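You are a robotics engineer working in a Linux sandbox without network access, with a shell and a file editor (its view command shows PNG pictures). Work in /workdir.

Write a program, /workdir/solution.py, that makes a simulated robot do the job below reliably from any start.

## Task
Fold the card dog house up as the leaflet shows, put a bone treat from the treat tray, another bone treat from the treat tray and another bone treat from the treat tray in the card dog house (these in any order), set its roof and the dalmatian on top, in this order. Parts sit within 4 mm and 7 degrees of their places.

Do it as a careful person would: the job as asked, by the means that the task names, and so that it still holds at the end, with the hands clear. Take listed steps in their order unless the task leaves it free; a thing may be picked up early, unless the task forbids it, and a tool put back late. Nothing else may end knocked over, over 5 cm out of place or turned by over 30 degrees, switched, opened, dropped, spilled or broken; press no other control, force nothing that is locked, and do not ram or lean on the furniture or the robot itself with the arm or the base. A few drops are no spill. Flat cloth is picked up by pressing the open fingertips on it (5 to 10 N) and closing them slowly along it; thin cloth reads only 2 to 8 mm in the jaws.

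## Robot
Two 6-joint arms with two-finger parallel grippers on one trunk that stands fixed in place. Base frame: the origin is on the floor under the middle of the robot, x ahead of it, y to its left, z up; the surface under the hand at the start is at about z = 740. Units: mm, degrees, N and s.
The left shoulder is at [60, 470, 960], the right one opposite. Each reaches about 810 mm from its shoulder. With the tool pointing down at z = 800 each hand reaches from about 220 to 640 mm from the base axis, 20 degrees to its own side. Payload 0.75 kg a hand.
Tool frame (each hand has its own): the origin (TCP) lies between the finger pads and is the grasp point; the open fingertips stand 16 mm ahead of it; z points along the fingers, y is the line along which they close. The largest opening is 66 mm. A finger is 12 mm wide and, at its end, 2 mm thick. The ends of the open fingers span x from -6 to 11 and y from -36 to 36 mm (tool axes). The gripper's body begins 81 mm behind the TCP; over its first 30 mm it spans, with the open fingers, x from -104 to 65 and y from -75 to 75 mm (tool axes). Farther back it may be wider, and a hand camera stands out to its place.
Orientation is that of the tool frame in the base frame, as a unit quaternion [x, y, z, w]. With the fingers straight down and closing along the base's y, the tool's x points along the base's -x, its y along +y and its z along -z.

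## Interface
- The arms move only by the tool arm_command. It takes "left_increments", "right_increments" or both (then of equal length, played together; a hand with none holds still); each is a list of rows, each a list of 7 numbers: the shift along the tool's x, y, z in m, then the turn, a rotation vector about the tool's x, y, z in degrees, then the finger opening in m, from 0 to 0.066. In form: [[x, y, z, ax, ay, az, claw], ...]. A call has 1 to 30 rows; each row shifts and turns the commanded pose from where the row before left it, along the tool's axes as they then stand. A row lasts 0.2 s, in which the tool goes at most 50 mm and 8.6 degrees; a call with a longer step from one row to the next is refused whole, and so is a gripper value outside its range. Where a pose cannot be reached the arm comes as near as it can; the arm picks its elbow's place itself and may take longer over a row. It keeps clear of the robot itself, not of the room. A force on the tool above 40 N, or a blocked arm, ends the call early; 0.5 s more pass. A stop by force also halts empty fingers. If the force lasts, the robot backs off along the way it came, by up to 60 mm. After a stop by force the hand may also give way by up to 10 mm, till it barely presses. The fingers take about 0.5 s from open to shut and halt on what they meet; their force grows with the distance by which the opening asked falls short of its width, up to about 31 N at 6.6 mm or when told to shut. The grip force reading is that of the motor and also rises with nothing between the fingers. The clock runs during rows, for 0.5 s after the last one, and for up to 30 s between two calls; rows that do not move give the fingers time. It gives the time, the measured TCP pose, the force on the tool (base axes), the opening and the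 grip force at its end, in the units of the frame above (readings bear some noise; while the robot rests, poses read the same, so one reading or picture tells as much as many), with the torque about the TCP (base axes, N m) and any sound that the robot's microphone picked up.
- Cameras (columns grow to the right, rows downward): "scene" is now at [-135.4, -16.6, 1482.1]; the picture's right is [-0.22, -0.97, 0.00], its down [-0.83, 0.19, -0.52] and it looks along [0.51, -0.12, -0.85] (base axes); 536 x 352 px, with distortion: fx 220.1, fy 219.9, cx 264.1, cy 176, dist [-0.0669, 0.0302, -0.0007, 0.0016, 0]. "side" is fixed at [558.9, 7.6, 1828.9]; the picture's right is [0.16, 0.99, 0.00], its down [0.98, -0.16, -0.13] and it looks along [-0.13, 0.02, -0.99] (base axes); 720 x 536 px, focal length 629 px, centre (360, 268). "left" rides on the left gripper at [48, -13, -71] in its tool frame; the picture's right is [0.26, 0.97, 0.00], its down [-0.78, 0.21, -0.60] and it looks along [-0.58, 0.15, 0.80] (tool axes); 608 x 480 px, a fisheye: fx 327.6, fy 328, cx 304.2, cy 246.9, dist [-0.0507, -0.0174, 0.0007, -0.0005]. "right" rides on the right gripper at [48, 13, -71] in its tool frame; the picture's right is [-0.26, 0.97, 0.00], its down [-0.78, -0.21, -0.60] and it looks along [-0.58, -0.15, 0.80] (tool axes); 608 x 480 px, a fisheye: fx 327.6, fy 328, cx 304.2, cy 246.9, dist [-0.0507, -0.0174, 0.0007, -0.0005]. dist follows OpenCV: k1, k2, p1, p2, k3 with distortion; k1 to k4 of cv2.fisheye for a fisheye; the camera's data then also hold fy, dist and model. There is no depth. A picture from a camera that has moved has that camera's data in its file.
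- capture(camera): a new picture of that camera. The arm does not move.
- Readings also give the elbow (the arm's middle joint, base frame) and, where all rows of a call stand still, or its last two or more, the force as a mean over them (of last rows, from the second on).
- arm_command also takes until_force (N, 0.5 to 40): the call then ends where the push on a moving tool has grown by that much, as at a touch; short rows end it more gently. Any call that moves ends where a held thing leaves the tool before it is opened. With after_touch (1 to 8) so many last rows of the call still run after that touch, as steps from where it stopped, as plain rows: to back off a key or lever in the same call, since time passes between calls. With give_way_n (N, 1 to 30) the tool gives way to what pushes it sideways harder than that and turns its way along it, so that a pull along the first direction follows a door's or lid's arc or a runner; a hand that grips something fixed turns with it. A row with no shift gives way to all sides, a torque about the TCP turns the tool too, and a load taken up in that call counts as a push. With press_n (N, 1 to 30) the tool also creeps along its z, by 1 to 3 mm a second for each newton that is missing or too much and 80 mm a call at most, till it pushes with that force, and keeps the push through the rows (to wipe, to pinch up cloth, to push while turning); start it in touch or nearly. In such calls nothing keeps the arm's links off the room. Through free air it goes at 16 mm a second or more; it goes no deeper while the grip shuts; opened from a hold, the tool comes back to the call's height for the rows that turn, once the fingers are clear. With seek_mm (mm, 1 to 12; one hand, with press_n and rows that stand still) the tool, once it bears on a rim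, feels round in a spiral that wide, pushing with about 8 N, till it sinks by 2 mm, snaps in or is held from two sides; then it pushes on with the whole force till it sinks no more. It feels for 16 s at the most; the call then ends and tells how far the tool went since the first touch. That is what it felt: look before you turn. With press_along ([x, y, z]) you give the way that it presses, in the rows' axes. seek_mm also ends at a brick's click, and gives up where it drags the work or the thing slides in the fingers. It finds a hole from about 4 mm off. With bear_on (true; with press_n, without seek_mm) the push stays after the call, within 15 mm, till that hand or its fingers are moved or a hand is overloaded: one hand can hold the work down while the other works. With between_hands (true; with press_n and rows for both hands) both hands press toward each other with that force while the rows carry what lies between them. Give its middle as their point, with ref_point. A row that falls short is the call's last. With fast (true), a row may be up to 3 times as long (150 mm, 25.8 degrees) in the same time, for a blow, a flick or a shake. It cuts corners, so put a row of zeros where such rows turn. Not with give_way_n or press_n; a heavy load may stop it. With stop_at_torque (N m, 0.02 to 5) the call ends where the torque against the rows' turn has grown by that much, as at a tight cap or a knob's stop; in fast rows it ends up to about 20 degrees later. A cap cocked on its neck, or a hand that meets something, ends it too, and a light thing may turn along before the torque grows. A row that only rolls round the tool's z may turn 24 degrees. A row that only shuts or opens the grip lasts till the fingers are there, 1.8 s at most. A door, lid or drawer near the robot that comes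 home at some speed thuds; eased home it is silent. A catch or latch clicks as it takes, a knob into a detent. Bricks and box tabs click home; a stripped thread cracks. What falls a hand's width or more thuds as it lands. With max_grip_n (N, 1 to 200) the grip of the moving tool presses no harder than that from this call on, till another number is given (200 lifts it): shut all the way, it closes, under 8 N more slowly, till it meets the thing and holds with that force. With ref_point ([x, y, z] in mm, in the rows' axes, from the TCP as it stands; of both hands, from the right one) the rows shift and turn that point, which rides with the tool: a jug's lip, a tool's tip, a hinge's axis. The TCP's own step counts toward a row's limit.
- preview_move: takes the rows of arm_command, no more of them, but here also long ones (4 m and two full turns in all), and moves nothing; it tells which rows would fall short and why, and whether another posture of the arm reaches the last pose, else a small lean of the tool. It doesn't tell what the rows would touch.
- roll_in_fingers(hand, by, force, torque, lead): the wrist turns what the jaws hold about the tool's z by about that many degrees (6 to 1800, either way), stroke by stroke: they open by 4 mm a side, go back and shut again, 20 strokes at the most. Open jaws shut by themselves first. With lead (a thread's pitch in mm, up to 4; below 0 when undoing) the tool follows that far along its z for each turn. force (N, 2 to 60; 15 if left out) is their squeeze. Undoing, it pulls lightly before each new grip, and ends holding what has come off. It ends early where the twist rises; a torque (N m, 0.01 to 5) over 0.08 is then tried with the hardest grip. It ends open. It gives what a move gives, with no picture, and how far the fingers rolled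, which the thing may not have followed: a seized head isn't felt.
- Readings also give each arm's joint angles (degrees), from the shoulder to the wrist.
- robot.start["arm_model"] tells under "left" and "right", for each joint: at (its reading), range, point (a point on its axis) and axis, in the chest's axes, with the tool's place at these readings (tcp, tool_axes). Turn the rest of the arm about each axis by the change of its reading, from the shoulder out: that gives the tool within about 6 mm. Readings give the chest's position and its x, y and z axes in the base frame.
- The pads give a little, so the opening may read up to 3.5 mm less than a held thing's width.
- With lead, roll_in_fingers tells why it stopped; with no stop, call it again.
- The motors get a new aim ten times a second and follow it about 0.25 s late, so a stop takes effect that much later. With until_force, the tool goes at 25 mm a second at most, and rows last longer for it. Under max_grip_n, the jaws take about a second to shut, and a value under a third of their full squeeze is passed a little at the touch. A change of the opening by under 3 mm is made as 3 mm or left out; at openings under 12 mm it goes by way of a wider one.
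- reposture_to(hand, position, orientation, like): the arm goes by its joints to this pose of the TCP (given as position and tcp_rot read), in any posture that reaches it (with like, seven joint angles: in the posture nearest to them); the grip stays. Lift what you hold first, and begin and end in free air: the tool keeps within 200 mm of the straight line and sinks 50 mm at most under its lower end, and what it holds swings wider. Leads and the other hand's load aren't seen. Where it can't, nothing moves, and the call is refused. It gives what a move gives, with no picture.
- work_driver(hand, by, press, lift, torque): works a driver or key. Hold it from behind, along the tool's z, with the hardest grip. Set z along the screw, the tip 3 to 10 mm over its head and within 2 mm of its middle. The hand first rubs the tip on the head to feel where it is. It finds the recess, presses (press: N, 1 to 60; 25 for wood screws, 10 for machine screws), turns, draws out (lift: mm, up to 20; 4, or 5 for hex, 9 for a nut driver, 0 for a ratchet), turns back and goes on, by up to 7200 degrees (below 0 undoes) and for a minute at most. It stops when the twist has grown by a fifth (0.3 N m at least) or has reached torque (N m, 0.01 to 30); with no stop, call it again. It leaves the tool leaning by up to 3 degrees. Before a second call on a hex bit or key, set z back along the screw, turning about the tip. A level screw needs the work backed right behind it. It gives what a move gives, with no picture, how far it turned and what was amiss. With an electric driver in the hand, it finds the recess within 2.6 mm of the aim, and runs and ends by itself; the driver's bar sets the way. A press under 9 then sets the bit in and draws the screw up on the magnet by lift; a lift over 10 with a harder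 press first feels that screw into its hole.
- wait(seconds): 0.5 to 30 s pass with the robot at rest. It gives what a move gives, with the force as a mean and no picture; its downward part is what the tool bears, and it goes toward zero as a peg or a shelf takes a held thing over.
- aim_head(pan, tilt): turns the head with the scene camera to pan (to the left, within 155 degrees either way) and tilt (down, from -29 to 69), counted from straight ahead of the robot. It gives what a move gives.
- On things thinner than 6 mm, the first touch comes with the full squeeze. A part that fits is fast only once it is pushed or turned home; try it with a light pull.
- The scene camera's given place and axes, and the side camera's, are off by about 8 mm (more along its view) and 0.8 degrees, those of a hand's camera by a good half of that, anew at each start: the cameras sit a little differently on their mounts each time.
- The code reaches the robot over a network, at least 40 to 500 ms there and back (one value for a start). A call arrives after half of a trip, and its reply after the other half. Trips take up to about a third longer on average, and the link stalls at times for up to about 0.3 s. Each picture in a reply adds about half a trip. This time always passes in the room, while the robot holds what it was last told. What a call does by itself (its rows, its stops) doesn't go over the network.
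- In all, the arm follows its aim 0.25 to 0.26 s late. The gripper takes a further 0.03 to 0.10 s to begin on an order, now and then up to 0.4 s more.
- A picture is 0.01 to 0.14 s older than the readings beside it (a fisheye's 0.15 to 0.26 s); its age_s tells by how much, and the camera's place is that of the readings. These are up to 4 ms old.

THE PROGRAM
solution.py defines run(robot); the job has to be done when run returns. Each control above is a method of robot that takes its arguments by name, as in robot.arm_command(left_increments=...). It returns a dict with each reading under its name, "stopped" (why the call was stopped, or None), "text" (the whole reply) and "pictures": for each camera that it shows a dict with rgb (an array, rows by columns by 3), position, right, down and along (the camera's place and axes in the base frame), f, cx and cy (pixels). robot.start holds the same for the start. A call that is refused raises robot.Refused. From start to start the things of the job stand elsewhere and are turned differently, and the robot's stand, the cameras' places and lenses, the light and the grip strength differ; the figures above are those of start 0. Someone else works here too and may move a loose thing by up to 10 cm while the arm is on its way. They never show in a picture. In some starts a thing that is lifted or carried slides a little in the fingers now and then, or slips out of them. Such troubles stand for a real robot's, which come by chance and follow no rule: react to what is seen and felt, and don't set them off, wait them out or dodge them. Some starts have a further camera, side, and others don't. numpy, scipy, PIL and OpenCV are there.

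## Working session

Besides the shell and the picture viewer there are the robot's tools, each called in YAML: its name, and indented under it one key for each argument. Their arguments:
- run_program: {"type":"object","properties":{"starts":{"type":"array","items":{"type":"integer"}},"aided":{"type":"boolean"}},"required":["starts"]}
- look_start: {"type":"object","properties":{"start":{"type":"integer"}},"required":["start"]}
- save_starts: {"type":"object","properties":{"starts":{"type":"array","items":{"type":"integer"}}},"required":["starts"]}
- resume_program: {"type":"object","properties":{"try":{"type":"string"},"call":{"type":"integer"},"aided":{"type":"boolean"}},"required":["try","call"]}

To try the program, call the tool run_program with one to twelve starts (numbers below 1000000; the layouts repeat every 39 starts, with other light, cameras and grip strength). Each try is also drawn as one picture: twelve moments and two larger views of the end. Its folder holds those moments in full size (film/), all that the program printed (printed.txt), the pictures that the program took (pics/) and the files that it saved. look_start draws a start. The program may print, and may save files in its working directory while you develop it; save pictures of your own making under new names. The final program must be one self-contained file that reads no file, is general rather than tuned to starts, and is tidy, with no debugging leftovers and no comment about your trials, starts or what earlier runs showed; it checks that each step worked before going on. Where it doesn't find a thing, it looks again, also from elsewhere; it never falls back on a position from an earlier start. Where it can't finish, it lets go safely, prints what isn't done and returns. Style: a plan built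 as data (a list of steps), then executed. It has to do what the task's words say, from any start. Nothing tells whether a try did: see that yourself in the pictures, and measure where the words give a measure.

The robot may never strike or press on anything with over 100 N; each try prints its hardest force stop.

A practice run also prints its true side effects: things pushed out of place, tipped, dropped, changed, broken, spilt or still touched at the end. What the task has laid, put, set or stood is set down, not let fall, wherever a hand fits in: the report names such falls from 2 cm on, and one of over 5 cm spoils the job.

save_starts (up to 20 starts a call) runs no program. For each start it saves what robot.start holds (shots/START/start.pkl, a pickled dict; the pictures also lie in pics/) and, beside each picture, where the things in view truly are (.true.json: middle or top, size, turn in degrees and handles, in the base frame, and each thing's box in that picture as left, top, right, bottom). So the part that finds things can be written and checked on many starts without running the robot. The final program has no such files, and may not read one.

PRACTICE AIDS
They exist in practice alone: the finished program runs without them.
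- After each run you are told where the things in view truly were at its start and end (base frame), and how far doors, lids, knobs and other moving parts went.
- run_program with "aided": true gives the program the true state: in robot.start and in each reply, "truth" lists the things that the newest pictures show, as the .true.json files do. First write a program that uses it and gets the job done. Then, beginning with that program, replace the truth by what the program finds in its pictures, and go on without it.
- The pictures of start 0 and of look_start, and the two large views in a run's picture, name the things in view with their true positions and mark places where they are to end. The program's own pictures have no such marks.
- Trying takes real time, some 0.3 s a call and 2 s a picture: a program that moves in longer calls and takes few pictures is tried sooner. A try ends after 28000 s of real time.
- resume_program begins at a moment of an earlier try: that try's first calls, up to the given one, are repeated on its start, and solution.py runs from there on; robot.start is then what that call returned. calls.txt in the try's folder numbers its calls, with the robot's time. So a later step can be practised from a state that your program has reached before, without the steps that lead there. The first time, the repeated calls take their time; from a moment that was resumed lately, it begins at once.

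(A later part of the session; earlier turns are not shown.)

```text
truly, at the start (base frame, mm): card dog house middle [395.0, -55.0, 741.0], turned 28.0 degrees; bone treat middle [463.0, 232.0, 753.0], turned -134.0 degrees; card dog house inside top [394.0, -51.0, 742.0], turned 28.0 degrees; bone treat middle [421.0, 278.0, 753.0], turned -141.0 degrees; bone treat middle [505.0, 186.0, 753.0], turned -127.0 degrees; red dog house roof middle [457.0, -481.0, 792.0], turned 96.0 degrees; stamped dalmatian middle [295.0, -465.0, 804.0], turned -71.0 degrees; card dog house left front ear middle [351.0, -169.0, 741.0], turned to -0.0 degrees (shut 90.0, open 0.0); card dog house left outer wall middle [310.0, -100.0, 741.0], turned to 0.0 degrees (shut 90.0, open 0.0); card dog house left wall top middle [285.0, -114.0, 741.0], turned to -0.0 degrees (shut 90.0, open 0.0); card dog house left inner wall middle [260.0, -127.0, 741.0], turned to -0.0 degrees (shut 90.0, open 0.0); card dog house front gable middle [441.0, -141.0, 741.0], turned to -0.0 degrees (shut 90.0, open 0.0); card dog house left back ear middle [276.0, -27.0, 741.0], turned to 0.0 degrees (shut 90.0, open 0.0); card dog house back gable middle [350.0, 32.0, 741.0], turned to -0.0 degrees (shut 90.0, open 0.0); card dog house right back ear middle [440.0, 60.0, 741.0], turned to 0.0 degrees (shut 90.0, open 0.0); card dog house right front ear middle [515.0, -82.0, 741.0], turned to 0.0 degrees (shut 90.0, open 0.0)
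truly, at the end (base frame, mm): card dog house middle [369.0, -17.0, 741.0], turned 179.0 degrees; bone treat middle [371.0, -11.0, 750.0], turned 91.0 degrees; card dog house inside top [369.0, -21.0, 742.0], turned 179.0 degrees; bone treat middle [338.0, -16.0, 750.0], turned -89.0 degrees; bone treat middle [404.0, -15.0, 750.0], turned 91.0 degrees; red dog house roof middle [369.0, -16.0, 825.0], turned 179.0 degrees; stamped dalmatian middle [370.0, -16.0, 897.0], turned 179.0 degrees; roof holder middle [369.0, -439.0, 754.0], turned -71.0 degrees; treat tray middle [463.0, 232.0, 746.0], turned -134.0 degrees; card dog house back gable middle [369.0, -74.0, 783.0], turned to 89.1 degrees (shut 90.0, open 0.0); card dog house right back ear middle [301.0, -49.0, 766.0], turned to 89.5 degrees (shut 90.0, open 0.0); card dog house right wall top middle [301.0, -17.0, 793.0], turned to 89.8 degrees (shut 90.0, open 0.0); card dog house front gable middle [370.0, 40.0, 783.0], turned to 88.5 degrees (shut 90.0, open 0.0)
truly, parts that move: card dog house left front ear turns from 90 (shut) to 0 (open) degrees: -0 at the start, -23 to 140.3 on the way, 89.5 at the end; card dog house left outer wall turns from 90 (shut) to 0 (open) degrees: 0 at the start, -0.2 to 90.5 on the way, 89.5 at the end; card dog house left wall top turns from 90 (shut) to 0 (open) degrees: -0 at the start, -0 to 101.9 on the way, 88.5 at the end; card dog house left inner wall turns from 90 (shut) to 0 (open) degrees: -0 at the start, -0.1 to 97.5 on the way, 91.5 at the end; card dog house front gable turns from 90 (shut) to 0 (open) degrees: -0 at the start, -0 to 150.6 on the way, 88.5 at the end; card dog house left back ear turns from 90 (shut) to 0 (open) degrees: 0 at the start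, -27.3 to 148.5 on the way, 89.5 at the end; card dog house back gable turns from 90 (shut) to 0 (open) degrees: -0 at the start, -0 to 152.1 on the way, 89.1 at the end; card dog house right back ear turns from 90 (shut) to 0 (open) degrees: 0 at the start, -27.3 to 144.6 on the way, 89.5 at the end
All steps are done.

start 109: the program ran to its end; ended at 1066 s after 624 calls; force stops 0; side effects: none; picture: runs/059_start109/film.png
truly, at the start (base frame, mm): card dog house middle [426.0, 80.0, 741.0], turned -125.0 degrees; bone treat middle [441.0, 376.0, 753.0], turned -66.0 degrees; card dog house inside top [429.0, 78.0, 742.0], turned -125.0 degrees; bone treat middle [383.0, 354.0, 753.0], turned -73.0 degrees; bone treat middle [499.0, 397.0, 753.0], turned -59.0 degrees; red dog house roof middle [450.0, -263.0, 792.0], turned 52.0 degrees; stamped dalmatian middle [321.0, -334.0, 804.0], turned -78.0 degrees; card dog house right inner wall middle [339.0, -46.0, 741.0], turned to -0.0 degrees (shut 90.0, open 0.0); card dog house right wall top middle [355.0, -23.0, 741.0], turned to -0.0 degrees (shut 90.0, open 0.0); card dog house right outer wall middle [371.0, 0.0, 741.0], turned to 0.0 degrees (shut 90.0, open 0.0); card dog house right back ear middle [439.0, -42.0, 741.0], turned to 0.0 degrees (shut 90.0, open 0.0); treat tray middle [441.0, 376.0, 746.0], turned -66.0 degrees; card dog house right front ear middle [307.0, 50.0, 741.0], turned to 0.0 degrees (shut 90.0, open 0.0); card dog house left front ear middle [412.0, 202.0, 741.0], turned to -0.0 degrees (shut 90.0, open 0.0); card dog house back gable middle [506.0, 25.0, 741.0], turned to -0.0 degrees (shut 90.0, open 0.0); card dog house left inner wall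 middle [512.0, 206.0, 741.0], turned to -0.0 degrees (shut 90.0, open 0.0)
truly, at the end (base frame, mm): card dog house middle [374.0, -12.0, 741.0], turned 1.0 degrees; bone treat middle [371.0, -11.0, 750.0], turned 90.0 degrees; card dog house inside top [373.0, -8.0, 742.0], turned 1.0 degrees; bone treat middle [346.0, -12.0, 750.0], turned 90.0 degrees; bone treat middle [408.0, -9.0, 750.0], turned 91.0 degrees; red dog house roof middle [374.0, -11.0, 825.0], turned 1.0 degrees; stamped dalmatian middle [373.0, -11.0, 897.0], turned 2.0 degrees; roof holder middle [398.0, -318.0, 754.0], turned -78.0 degrees; treat tray middle [441.0, 376.0, 746.0], turned -66.0 degrees; card dog house front gable middle [375.0, -69.0, 783.0], turned to 88.7 degrees (shut 90.0, open 0.0); card dog house left front ear middle [306.0, -46.0, 766.0], turned to 89.5 degrees (shut 90.0, open 0.0); card dog house left wall top middle [305.0, -14.0, 793.0], turned to 88.1 degrees (shut 90.0, open 0.0); card dog house back gable middle [372.0, 44.0, 783.0], turned to 88.7 degrees (shut 90.0, open 0.0)
truly, parts that move: card dog house right inner wall turns from 90 (shut) to 0 (open) degrees: -0 at the start, -0.1 to 105.3 on the way, 93 at the end; card dog house right wall top turns from 90 (shut) to 0 (open) degrees: -0 at the start, -0 to 100.9 on the way, 87.1 at the end; card dog house right outer wall turns from 90 (shut) to 0 (open) degrees: 0 at the start, -0.1 to 90.5 on the way, 89.5 at the end; card dog house right back ear turns from 90 (shut) to 0 (open) degrees: 0 at the start, -27.5 to 140.9 on the way, 89.5 at the end; card dog house right front ear turns from 90 (shut) to 0 (open) degrees: 0 at the start, -27.6 to 150 on the way, 89.5 at the end; card dog house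 left front ear turns from 90 (shut) to 0 (open) degrees: -0 at the start, -27.6 to 137.9 on the way, 89.5 at the end; card dog house back gable turns from 90 (shut) to 0 (open) degrees: -0 at the start, -0 to 153.1 on the way, 88.7 at the end; card dog house left inner wall turns from 90 (shut) to 0 (open) degrees: -0 at the start, -0.1 to 98 on the way, 92.2 at the end
Trying to raise one wall and lock it over its ears: stopped in row 1 (left hand): the held thing left the tool; the commanded pose is now the measured one
All steps are done.

start 110: the program ran to its end; ended at 1238 s after 644 calls; force stops 0; side effects: none; picture: runs/059_start110/film.png
truly, at the start (base frame, mm): card dog house middle [484.0, 0.0, 741.0], turned 69.0 degrees; bone treat middle [411.0, 345.0, 753.0], turned 6.0 degrees; card dog house inside top [480.0, 2.0, 742.0], turned 69.0 degrees; bone treat middle [400.0, 222.0, 753.0], turned -8.0 degrees; bone treat middle [405.0, 284.0, 753.0], turned -1.0 degrees; red dog house roof middle [551.0, -365.0, 792.0], turned -125.0 degrees; stamped dalmatian middle [409.0, -290.0, 804.0], turned -99.0 degrees; treat tray middle [405.0, 284.0, 746.0], turned -1.0 degrees; card dog house right back ear middle [443.0, 116.0, 741.0], turned to 0.0 degrees (shut 90.0, open 0.0); card dog house back gable middle [393.0, 36.0, 741.0], turned to -0.0 degrees (shut 90.0, open 0.0); card dog house right inner wall middle [540.0, 143.0, 741.0], turned to -0.0 degrees (shut 90.0, open 0.0); card dog house right wall top middle [530.0, 117.0, 741.0], turned to -0.0 degrees (shut 90.0, open 0.0); card dog house right outer wall middle [520.0, 91.0, 741.0], turned to 0.0 degrees (shut 90.0, open 0.0); card dog house left back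 ear middle [375.0, -57.0, 741.0], turned to 0.0 degrees (shut 90.0, open 0.0); card dog house right front ear middle [593.0, 57.0, 741.0], turned to 0.0 degrees (shut 90.0, open 0.0); card dog house left inner wall middle [428.0, -142.0, 741.0], turned to -0.0 degrees (shut 90.0, open 0.0)
truly, at the end (base frame, mm): card dog house middle [373.0, -24.0, 741.0], turned -179.0 degrees; bone treat middle [372.0, -20.0, 750.0], turned 91.0 degrees; card dog house inside top [373.0, -28.0, 742.0], turned -179.0 degrees; bone treat middle [340.0, -22.0, 750.0], turned 92.0 degrees; bone treat middle [404.0, -22.0, 750.0], turned 91.0 degrees; red dog house roof middle [373.0, -23.0, 825.0], turned -179.0 degrees; stamped dalmatian middle [373.0, -23.0, 897.0], turned -180.0 degrees; treat tray middle [402.0, 292.0, 746.0], turned -3.0 degrees; roof holder middle [486.0, -302.0, 754.0], turned -99.0 degrees; card dog house back gable middle [373.0, -81.0, 783.0], turned to 89.3 degrees (shut 90.0, open 0.0); card dog house right back ear middle [305.0, -57.0, 766.0], turned to 89.5 degrees (shut 90.0, open 0.0); card dog house right wall top middle [304.0, -25.0, 793.0], turned to 88.9 degrees (shut 90.0, open 0.0); card dog house front gable middle [372.0, 33.0, 783.0], turned to 88.2 degrees (shut 90.0, open 0.0); card dog house right outer wall middle [302.0, -25.0, 767.0], turned to 89.5 degrees (shut 90.0, open 0.0); card dog house right inner wall middle [306.0, -25.0, 768.0], turned to 91.3 degrees (shut 90.0, open 0.0)
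truly, parts that move: card dog house right back ear turns from 90 (shut) to 0 (open) degrees: 0 at the start, -25 to 141.1 on the way, 89.5 at the end; card dog house back gable turns from 90 (shut) to 0 (open) degrees: -0 at the start, -0 to 151.3 on the way, 89.3 at the end; card dog house right inner wall turns from 90 (shut) to 0 (open) degrees: -0 at the start, -0.1 to 99.2 on the way, 91.3 at the end; card dog house right wall top turns from 90 (shut) to 0 (open) degrees: -0 at the start, -0 to 100.5 on the way, 88.9 at the end; card dog house right outer wall turns from 90 (shut) to 0 (open) degrees: 0 at the start, -0.1 to 90.4 on the way, 89.5 at the end; card dog house left back ear turns from 90 (shut) to 0 (open) degrees: 0 at the start, -25 to 150.2 on the way, 89.5 at the end; card dog house right front ear turns from 90 (shut) to 0 (open) degrees: 0 at the start, -27.5 to 152.9 on the way, 89.5 at the end; card dog house left inner wall turns from 90 (shut) to 0 (open) degrees: -0 at the start, -0.1 to 105.1 on the way, 89.7 at the end
All steps are done.

start 111: the program ran to its end; ended at 1299 s after 665 calls; force stops 0; side effects: none; picture: runs/059_start111/film.png
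truly, at the start (base frame, mm): card dog house middle [468.0, -48.0, 741.0], turned -80.0 degrees; bone treat middle [407.0, 277.0, 753.0], turned -44.0 degrees; card dog house inside top [472.0, -47.0, 742.0], turned -80.0 degrees; bone treat middle [448.0, 323.0, 753.0], turned -37.0 degrees; bone treat middle [489.0, 370.0, 753.0], turned -30.0 degrees; red dog house roof middle [507.0, -370.0, 792.0], turned -116.0 degrees; stamped dalmatian middle [346.0, -326.0, 804.0], turned -92.0 degrees; card dog house front gable middle [371.0, -64.0, 741.0], turned to -0.0 degrees (shut 90.0, open 0.0); card dog house left inner wall middle [442.0, 103.0, 741.0], turned to -0.0 degrees (shut 90.0, open 0.0); treat tray middle [448.0, 323.0, 746.0], turned -37.0 degrees; card dog house right front ear middle [404.0, -153.0, 741.0], turned to 0.0 degrees (shut 90.0, open 0.0); card dog house left wall top middle [447.0, 76.0, 741.0], turned to -0.0 degrees (shut 90.0, open 0.0); card dog house left front ear middle [373.0, 30.0, 741.0], turned to -0.0 degrees (shut 90.0, open 0.0); card dog house left outer wall middle [452.0, 48.0, 741.0], turned to 0.0 degrees (shut 90.0, open 0.0); card dog house right outer wall middle [484.0, -143.0, 741.0], turned to 0.0 degrees (shut 90.0, open 0.0); card dog house right wall top middle [489.0, -171.0, 741.0], turned to -0.0 degrees (shut 90.0, open 0.0)
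truly, at the end (base frame, mm): card dog house middle [369.0, -13.0, 741.0], turned 179.0 degrees; bone treat middle [379.0, -13.0, 750.0], turned 86.0 degrees; card dog house inside top [369.0, -17.0, 742.0], turned 179.0 degrees; bone treat middle [333.0, -10.0, 750.0], turned 89.0 degrees; bone treat middle [407.0, -9.0, 750.0], turned 83.0 degrees; red dog house roof middle [369.0, -11.0, 825.0], turned 179.0 degrees; stamped dalmatian middle [369.0, -11.0, 897.0], turned 179.0 degrees; roof holder middle [424.0, -328.0, 754.0], turned -92.0 degrees; treat tray middle [448.0, 323.0, 746.0], turned -37.0 degrees; card dog house back gable middle [368.0, -69.0, 783.0], turned to 89.3 degrees (shut 90.0, open 0.0); card dog house right back ear middle [300.0, -43.0, 766.0], turned to 89.5 degrees (shut 90.0, open 0.0); card dog house front gable middle [370.0, 44.0, 783.0], turned to 89.0 degrees (shut 90.0, open 0.0); card dog house right wall top middle [300.0, -12.0, 793.0], turned to 90.7 degrees (shut 90.0, open 0.0)
truly, parts that move: card dog house front gable turns from 90 (shut) to 0 (open) degrees: -0 at the start, -0 to 151.3 on the way, 89 at the end; card dog house left inner wall turns from 90 (shut) to 0 (open) degrees: -0 at the start, -0 to 105 on the way, 89.5 at the end; card dog house right front ear turns from 90 (shut) to 0 (open) degrees: 0 at the start, -24.9 to 144.9 on the way, 89.5 at the end; card dog house left wall top turns from 90 (shut) to 0 (open) degrees: -0 at the start, -0 to 103.9 on the way, 90.6 at the end; card dog house left front ear turns from 90 (shut) to 0 (open) degrees: -0 at the start, -24.9 to 139.1 on the way, 89.5 at the end; card dog house left outer wall turns from 90 (shut) to 0 (open) degrees: 0 at the start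, -0.3 to 90.5 on the way, 89.5 at the end; card dog house right outer wall turns from 90 (shut) to 0 (open) degrees: 0 at the start, -0.4 to 90.5 on the way, 89.5 at the end; card dog house right wall top turns from 90 (shut) to 0 (open) degrees: -0 at the start, -0 to 100 on the way, 90.7 at the end
Trying to raise one wall and lock it over its ears: the wall doesn't come up
All steps are done.

start 112: the program ran to its end; ended at 994 s after 552 calls; force stops 0; side effects: none; picture: runs/059_start112/film.png
truly, at the start (base frame, mm): card dog house middle [416.0, 54.0, 741.0], turned 71.0 degrees; bone treat middle [473.0, 405.0, 753.0], turned -41.0 degrees; card dog house inside top [412.0, 55.0, 742.0], turned 71.0 degrees; bone treat middle [376.0, 328.0, 753.0], turned -55.0 degrees; bone treat middle [424.0, 367.0, 753.0], turned -48.0 degrees; red dog house roof middle [403.0, -359.0, 792.0], turned 92.0 degrees; stamped dalmatian middle [289.0, -245.0, 804.0], turned -98.0 degrees; treat tray middle [424.0, 367.0, 746.0], turned -48.0 degrees; card dog house right inner wall middle [466.0, 199.0, 741.0], turned to -0.0 degrees (shut 90.0, open 0.0); card dog house right back ear middle [370.0, 168.0, 741.0], turned to 0.0 degrees (shut 90.0, open 0.0); card dog house right wall top middle [457.0, 173.0, 741.0], turned to -0.0 degrees (shut 90.0, open 0.0); card dog house right outer wall middle [448.0, 146.0, 741.0], turned to 0.0 degrees (shut 90.0, open 0.0); card dog house left back ear middle [310.0, -7.0, 741.0], turned to 0.0 degrees (shut 90.0, open 0.0); card dog house right front ear middle [522.0, 116.0, 741.0], turned to 0.0 degrees (shut 90.0, open 0.0); card dog house left wall top middle [375.0, -64.0, 741.0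], turned to -0.0 degrees (shut 90.0, open 0.0); card dog house left inner wall middle [366.0, -91.0, 741.0], turned to -0.0 degrees (shut 90.0, open 0.0)
truly, at the end (base frame, mm): card dog house middle [354.0, -8.0, 741.0], turned 179.0 degrees; bone treat middle [353.0, -4.0, 750.0], turned 89.0 degrees; card dog house inside top [354.0, -12.0, 742.0], turned 179.0 degrees; bone treat middle [323.0, -4.0, 750.0], turned 88.0 degrees; bone treat middle [390.0, -6.0, 750.0], turned 89.0 degrees; red dog house roof middle [354.0, -9.0, 825.0], turned 179.0 degrees; stamped dalmatian middle [354.0, -9.0, 897.0], turned 178.0 degrees; treat tray middle [424.0, 367.0, 746.0], turned -48.0 degrees; roof holder middle [367.0, -256.0, 754.0], turned -98.0 degrees; card dog house back gable middle [352.0, -64.0, 783.0], turned to 89.5 degrees (shut 90.0, open 0.0); card dog house front gable middle [355.0, 49.0, 783.0], turned to 89.3 degrees (shut 90.0, open 0.0); card dog house right back ear middle [284.0, -38.0, 766.0], turned to 89.5 degrees (shut 90.0, open 0.0); card dog house right front ear middle [286.0, 26.0, 766.0], turned to 89.5 degrees (shut 90.0, open 0.0)
truly, parts that move: card dog house right inner wall turns from 90 (shut) to 0 (open) degrees: -0 at the start, -0.1 to 104.1 on the way, 93.1 at the end; card dog house right back ear turns from 90 (shut) to 0 (open) degrees: 0 at the start, -27.5 to 136.2 on the way, 89.5 at the end; card dog house right wall top turns from 90 (shut) to 0 (open) degrees: -0 at the start, -0 to 103 on the way, 87.2 at the end; card dog house right outer wall turns from 90 (shut) to 0 (open) degrees: 0 at the start, -0.3 to 90.4 on the way, 89.5 at the end; card dog house left back ear turns from 90 (shut) to 0 (open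) degrees: 0 at the start, -27.5 to 150.3 on the way, 89.5 at the end; card dog house right front ear turns from 90 (shut) to 0 (open) degrees: 0 at the start, -26.9 to 148.3 on the way, 89.5 at the end; card dog house left wall top turns from 90 (shut) to 0 (open) degrees: -0 at the start, -0 to 100.1 on the way, 87.2 at the end; card dog house left inner wall turns from 90 (shut) to 0 (open) degrees: -0 at the start, -0.1 to 102.5 on the way, 92.9 at the end
All steps are done.

start 113: the program ran to its end; ended at 979 s after 593 calls; force stops 0; side effects: none; picture: runs/059_start113/film.png
truly, at the start (base frame, mm): card dog house middle [360.0, 113.0, 741.0], turned -121.0 degrees; bone treat middle [314.0, 434.0, 753.0], turned 7.0 degrees; card dog house inside top [363.0, 111.0, 742.0], turned -121.0 degrees; bone treat middle [310.0, 372.0, 753.0], turned 0.0 degrees; bone treat middle [306.0, 310.0, 753.0], turned -7.0 degrees; red dog house roof middle [362.0, -205.0, 792.0], turned -84.0 degrees; stamped dalmatian middle [288.0, -323.0, 804.0], turned -60.0 degrees; treat tray middle [310.0, 372.0, 746.0], turned 0.0 degrees; card dog house left front ear middle [339.0, 234.0, 741.0], turned to -0.0 degrees (shut 90.0, open 0.0); card dog house right inner wall middle [281.0, -18.0, 741.0], turned to -0.0 degrees (shut 90.0, open 0.0); card dog house right wall top middle [295.0, 6.0, 741.0], turned to -0.0 degrees (shut 90.0, open 0.0); card dog house right outer wall middle [310.0, 30.0, 741.0], turned to 0.0 degrees (shut 90.0, open 0.0); card dog house left inner wall middle [439.0, 245.0, 741.0], turned to -0.0 degrees (shut 90.0, open 0.0); card dog house left wall top middle [424.0, 221.0, 741.0], turned to -0.0 degrees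 (shut 90.0, open 0.0); card dog house right back ear middle [381.0, -8.0, 741.0], turned to 0.0 degrees (shut 90.0, open 0.0); card dog house right front ear middle [243.0, 75.0, 741.0], turned to 0.0 degrees (shut 90.0, open 0.0)
truly, at the end (base frame, mm): card dog house middle [370.0, -7.0, 741.0], turned -1.0 degrees; bone treat middle [372.0, -5.0, 750.0], turned 89.0 degrees; bone treat middle [338.0, -7.0, 750.0], turned 88.0 degrees; bone treat middle [403.0, -7.0, 750.0], turned 90.0 degrees; red dog house roof middle [370.0, -6.0, 825.0], turned -1.0 degrees; stamped dalmatian middle [370.0, -6.0, 897.0], turned -1.0 degrees; treat tray middle [310.0, 372.0, 746.0], turned 0.0 degrees; roof holder middle [355.0, -283.0, 754.0], turned -60.0 degrees; card dog house front gable middle [369.0, -64.0, 783.0], turned to 89.0 degrees (shut 90.0, open 0.0); card dog house back gable middle [371.0, 49.0, 783.0], turned to 88.9 degrees (shut 90.0, open 0.0); card dog house left front ear middle [301.0, -38.0, 766.0], turned to 89.5 degrees (shut 90.0, open 0.0); card dog house left back ear middle [302.0, 26.0, 766.0], turned to 89.5 degrees (shut 90.0, open 0.0)
truly, parts that move: card dog house left front ear turns from 90 (shut) to 0 (open) degrees: -0 at the start, -12.4 to 140.8 on the way, 89.5 at the end; card dog house right inner wall turns from 90 (shut) to 0 (open) degrees: -0 at the start, -0.1 to 99.4 on the way, 92.4 at the end; card dog house right wall top turns from 90 (shut) to 0 (open) degrees: -0 at the start, -0 to 94.9 on the way, 87.6 at the end; card dog house right outer wall turns from 90 (shut) to 0 (open) degrees: 0 at the start, -0.3 to 90.5 on the way, 89.5 at the end; card dog house left inner wall turns from 90 (shut) to 0 (open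) degrees: -0 at the start, -0 to 105.1 on the way, 89.9 at the end; card dog house left wall top turns from 90 (shut) to 0 (open) degrees: -0 at the start, -0 to 101.6 on the way, 90.5 at the end; card dog house right back ear turns from 90 (shut) to 0 (open) degrees: 0 at the start, -27.5 to 140.5 on the way, 89.5 at the end; card dog house right front ear turns from 90 (shut) to 0 (open) degrees: 0 at the start, -12.4 to 152.4 on the way, 89.5 at the end
All steps are done.
```

```bash
cd /workdir && md5sum solution.py runs/059_start111/solution.py && tail -48 solution.py | head -22 && python3 - <<'E'
import cv2, numpy as np
ims=[cv2.imread(f'/workdir/runs/059_start{s}/film.png')[600:,:640] for s in (109,111)]
cv2.imwrite('/workdir/v/final.png',np.hstack(ims))
E
```

```text
8a8a39b8752bc818caf72d7ceba997a0  solution.py
8a8a39b8752bc818caf72d7ceba997a0  runs/059_start111/solution.py
    Step("raise one wall and lock it over its ears", fold_wall, (-1,), lambda bench: mind_wall(bench, -1)),
    Step("raise the other wall and lock it over its ears", fold_wall, (1,), lambda bench: mind_wall(bench, 1)),
    Step("set the house between the hands and find its door", find_door),
    Step("put the first treat in", put_treat, (1,), set_house),
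    Step("put the second treat in", put_treat, (2,), set_house),
    Step("put the third treat in", put_treat, (3,), set_house),
    Step("set the roof on", put_roof, (), mind_house),
    Step("set the dalmatian on top", put_dog, (), follow_roof),
]
ATTEMPTS = 5


def draw_back(bench, keep_loads=True):
    """Takes both hands clear of the work."""
    for hand, arm in bench.arms.items():
        try:
            if hand not in bench.loads:
                bench.let_go(hand, max(arm.width + 14, 24))
            elif keep_loads:
                bench.rise(hand)
            else:
                bench.put_back(hand)
```

View /workdir/v/final.png

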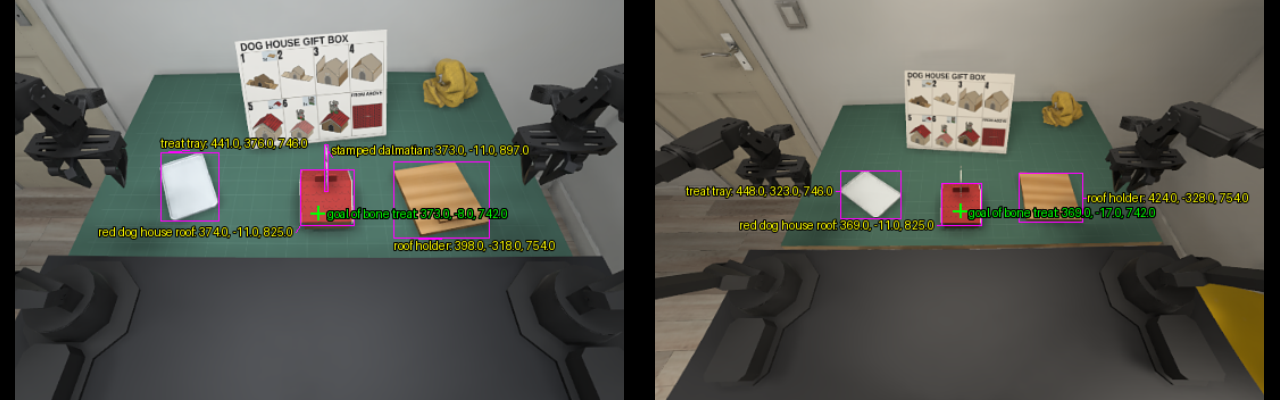

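```bash
cd /workdir && md5sum solution.py && wc -l solution.py && python3 -m py_compile solution.py && echo compiles && grep -nE "open\(|pickle|truth|imread|imwrite|np\.load|np\.save" solution.py | head
```

```text
8a8a39b8752bc818caf72d7ceba997a0  solution.py
2257 solution.py
compiles
```

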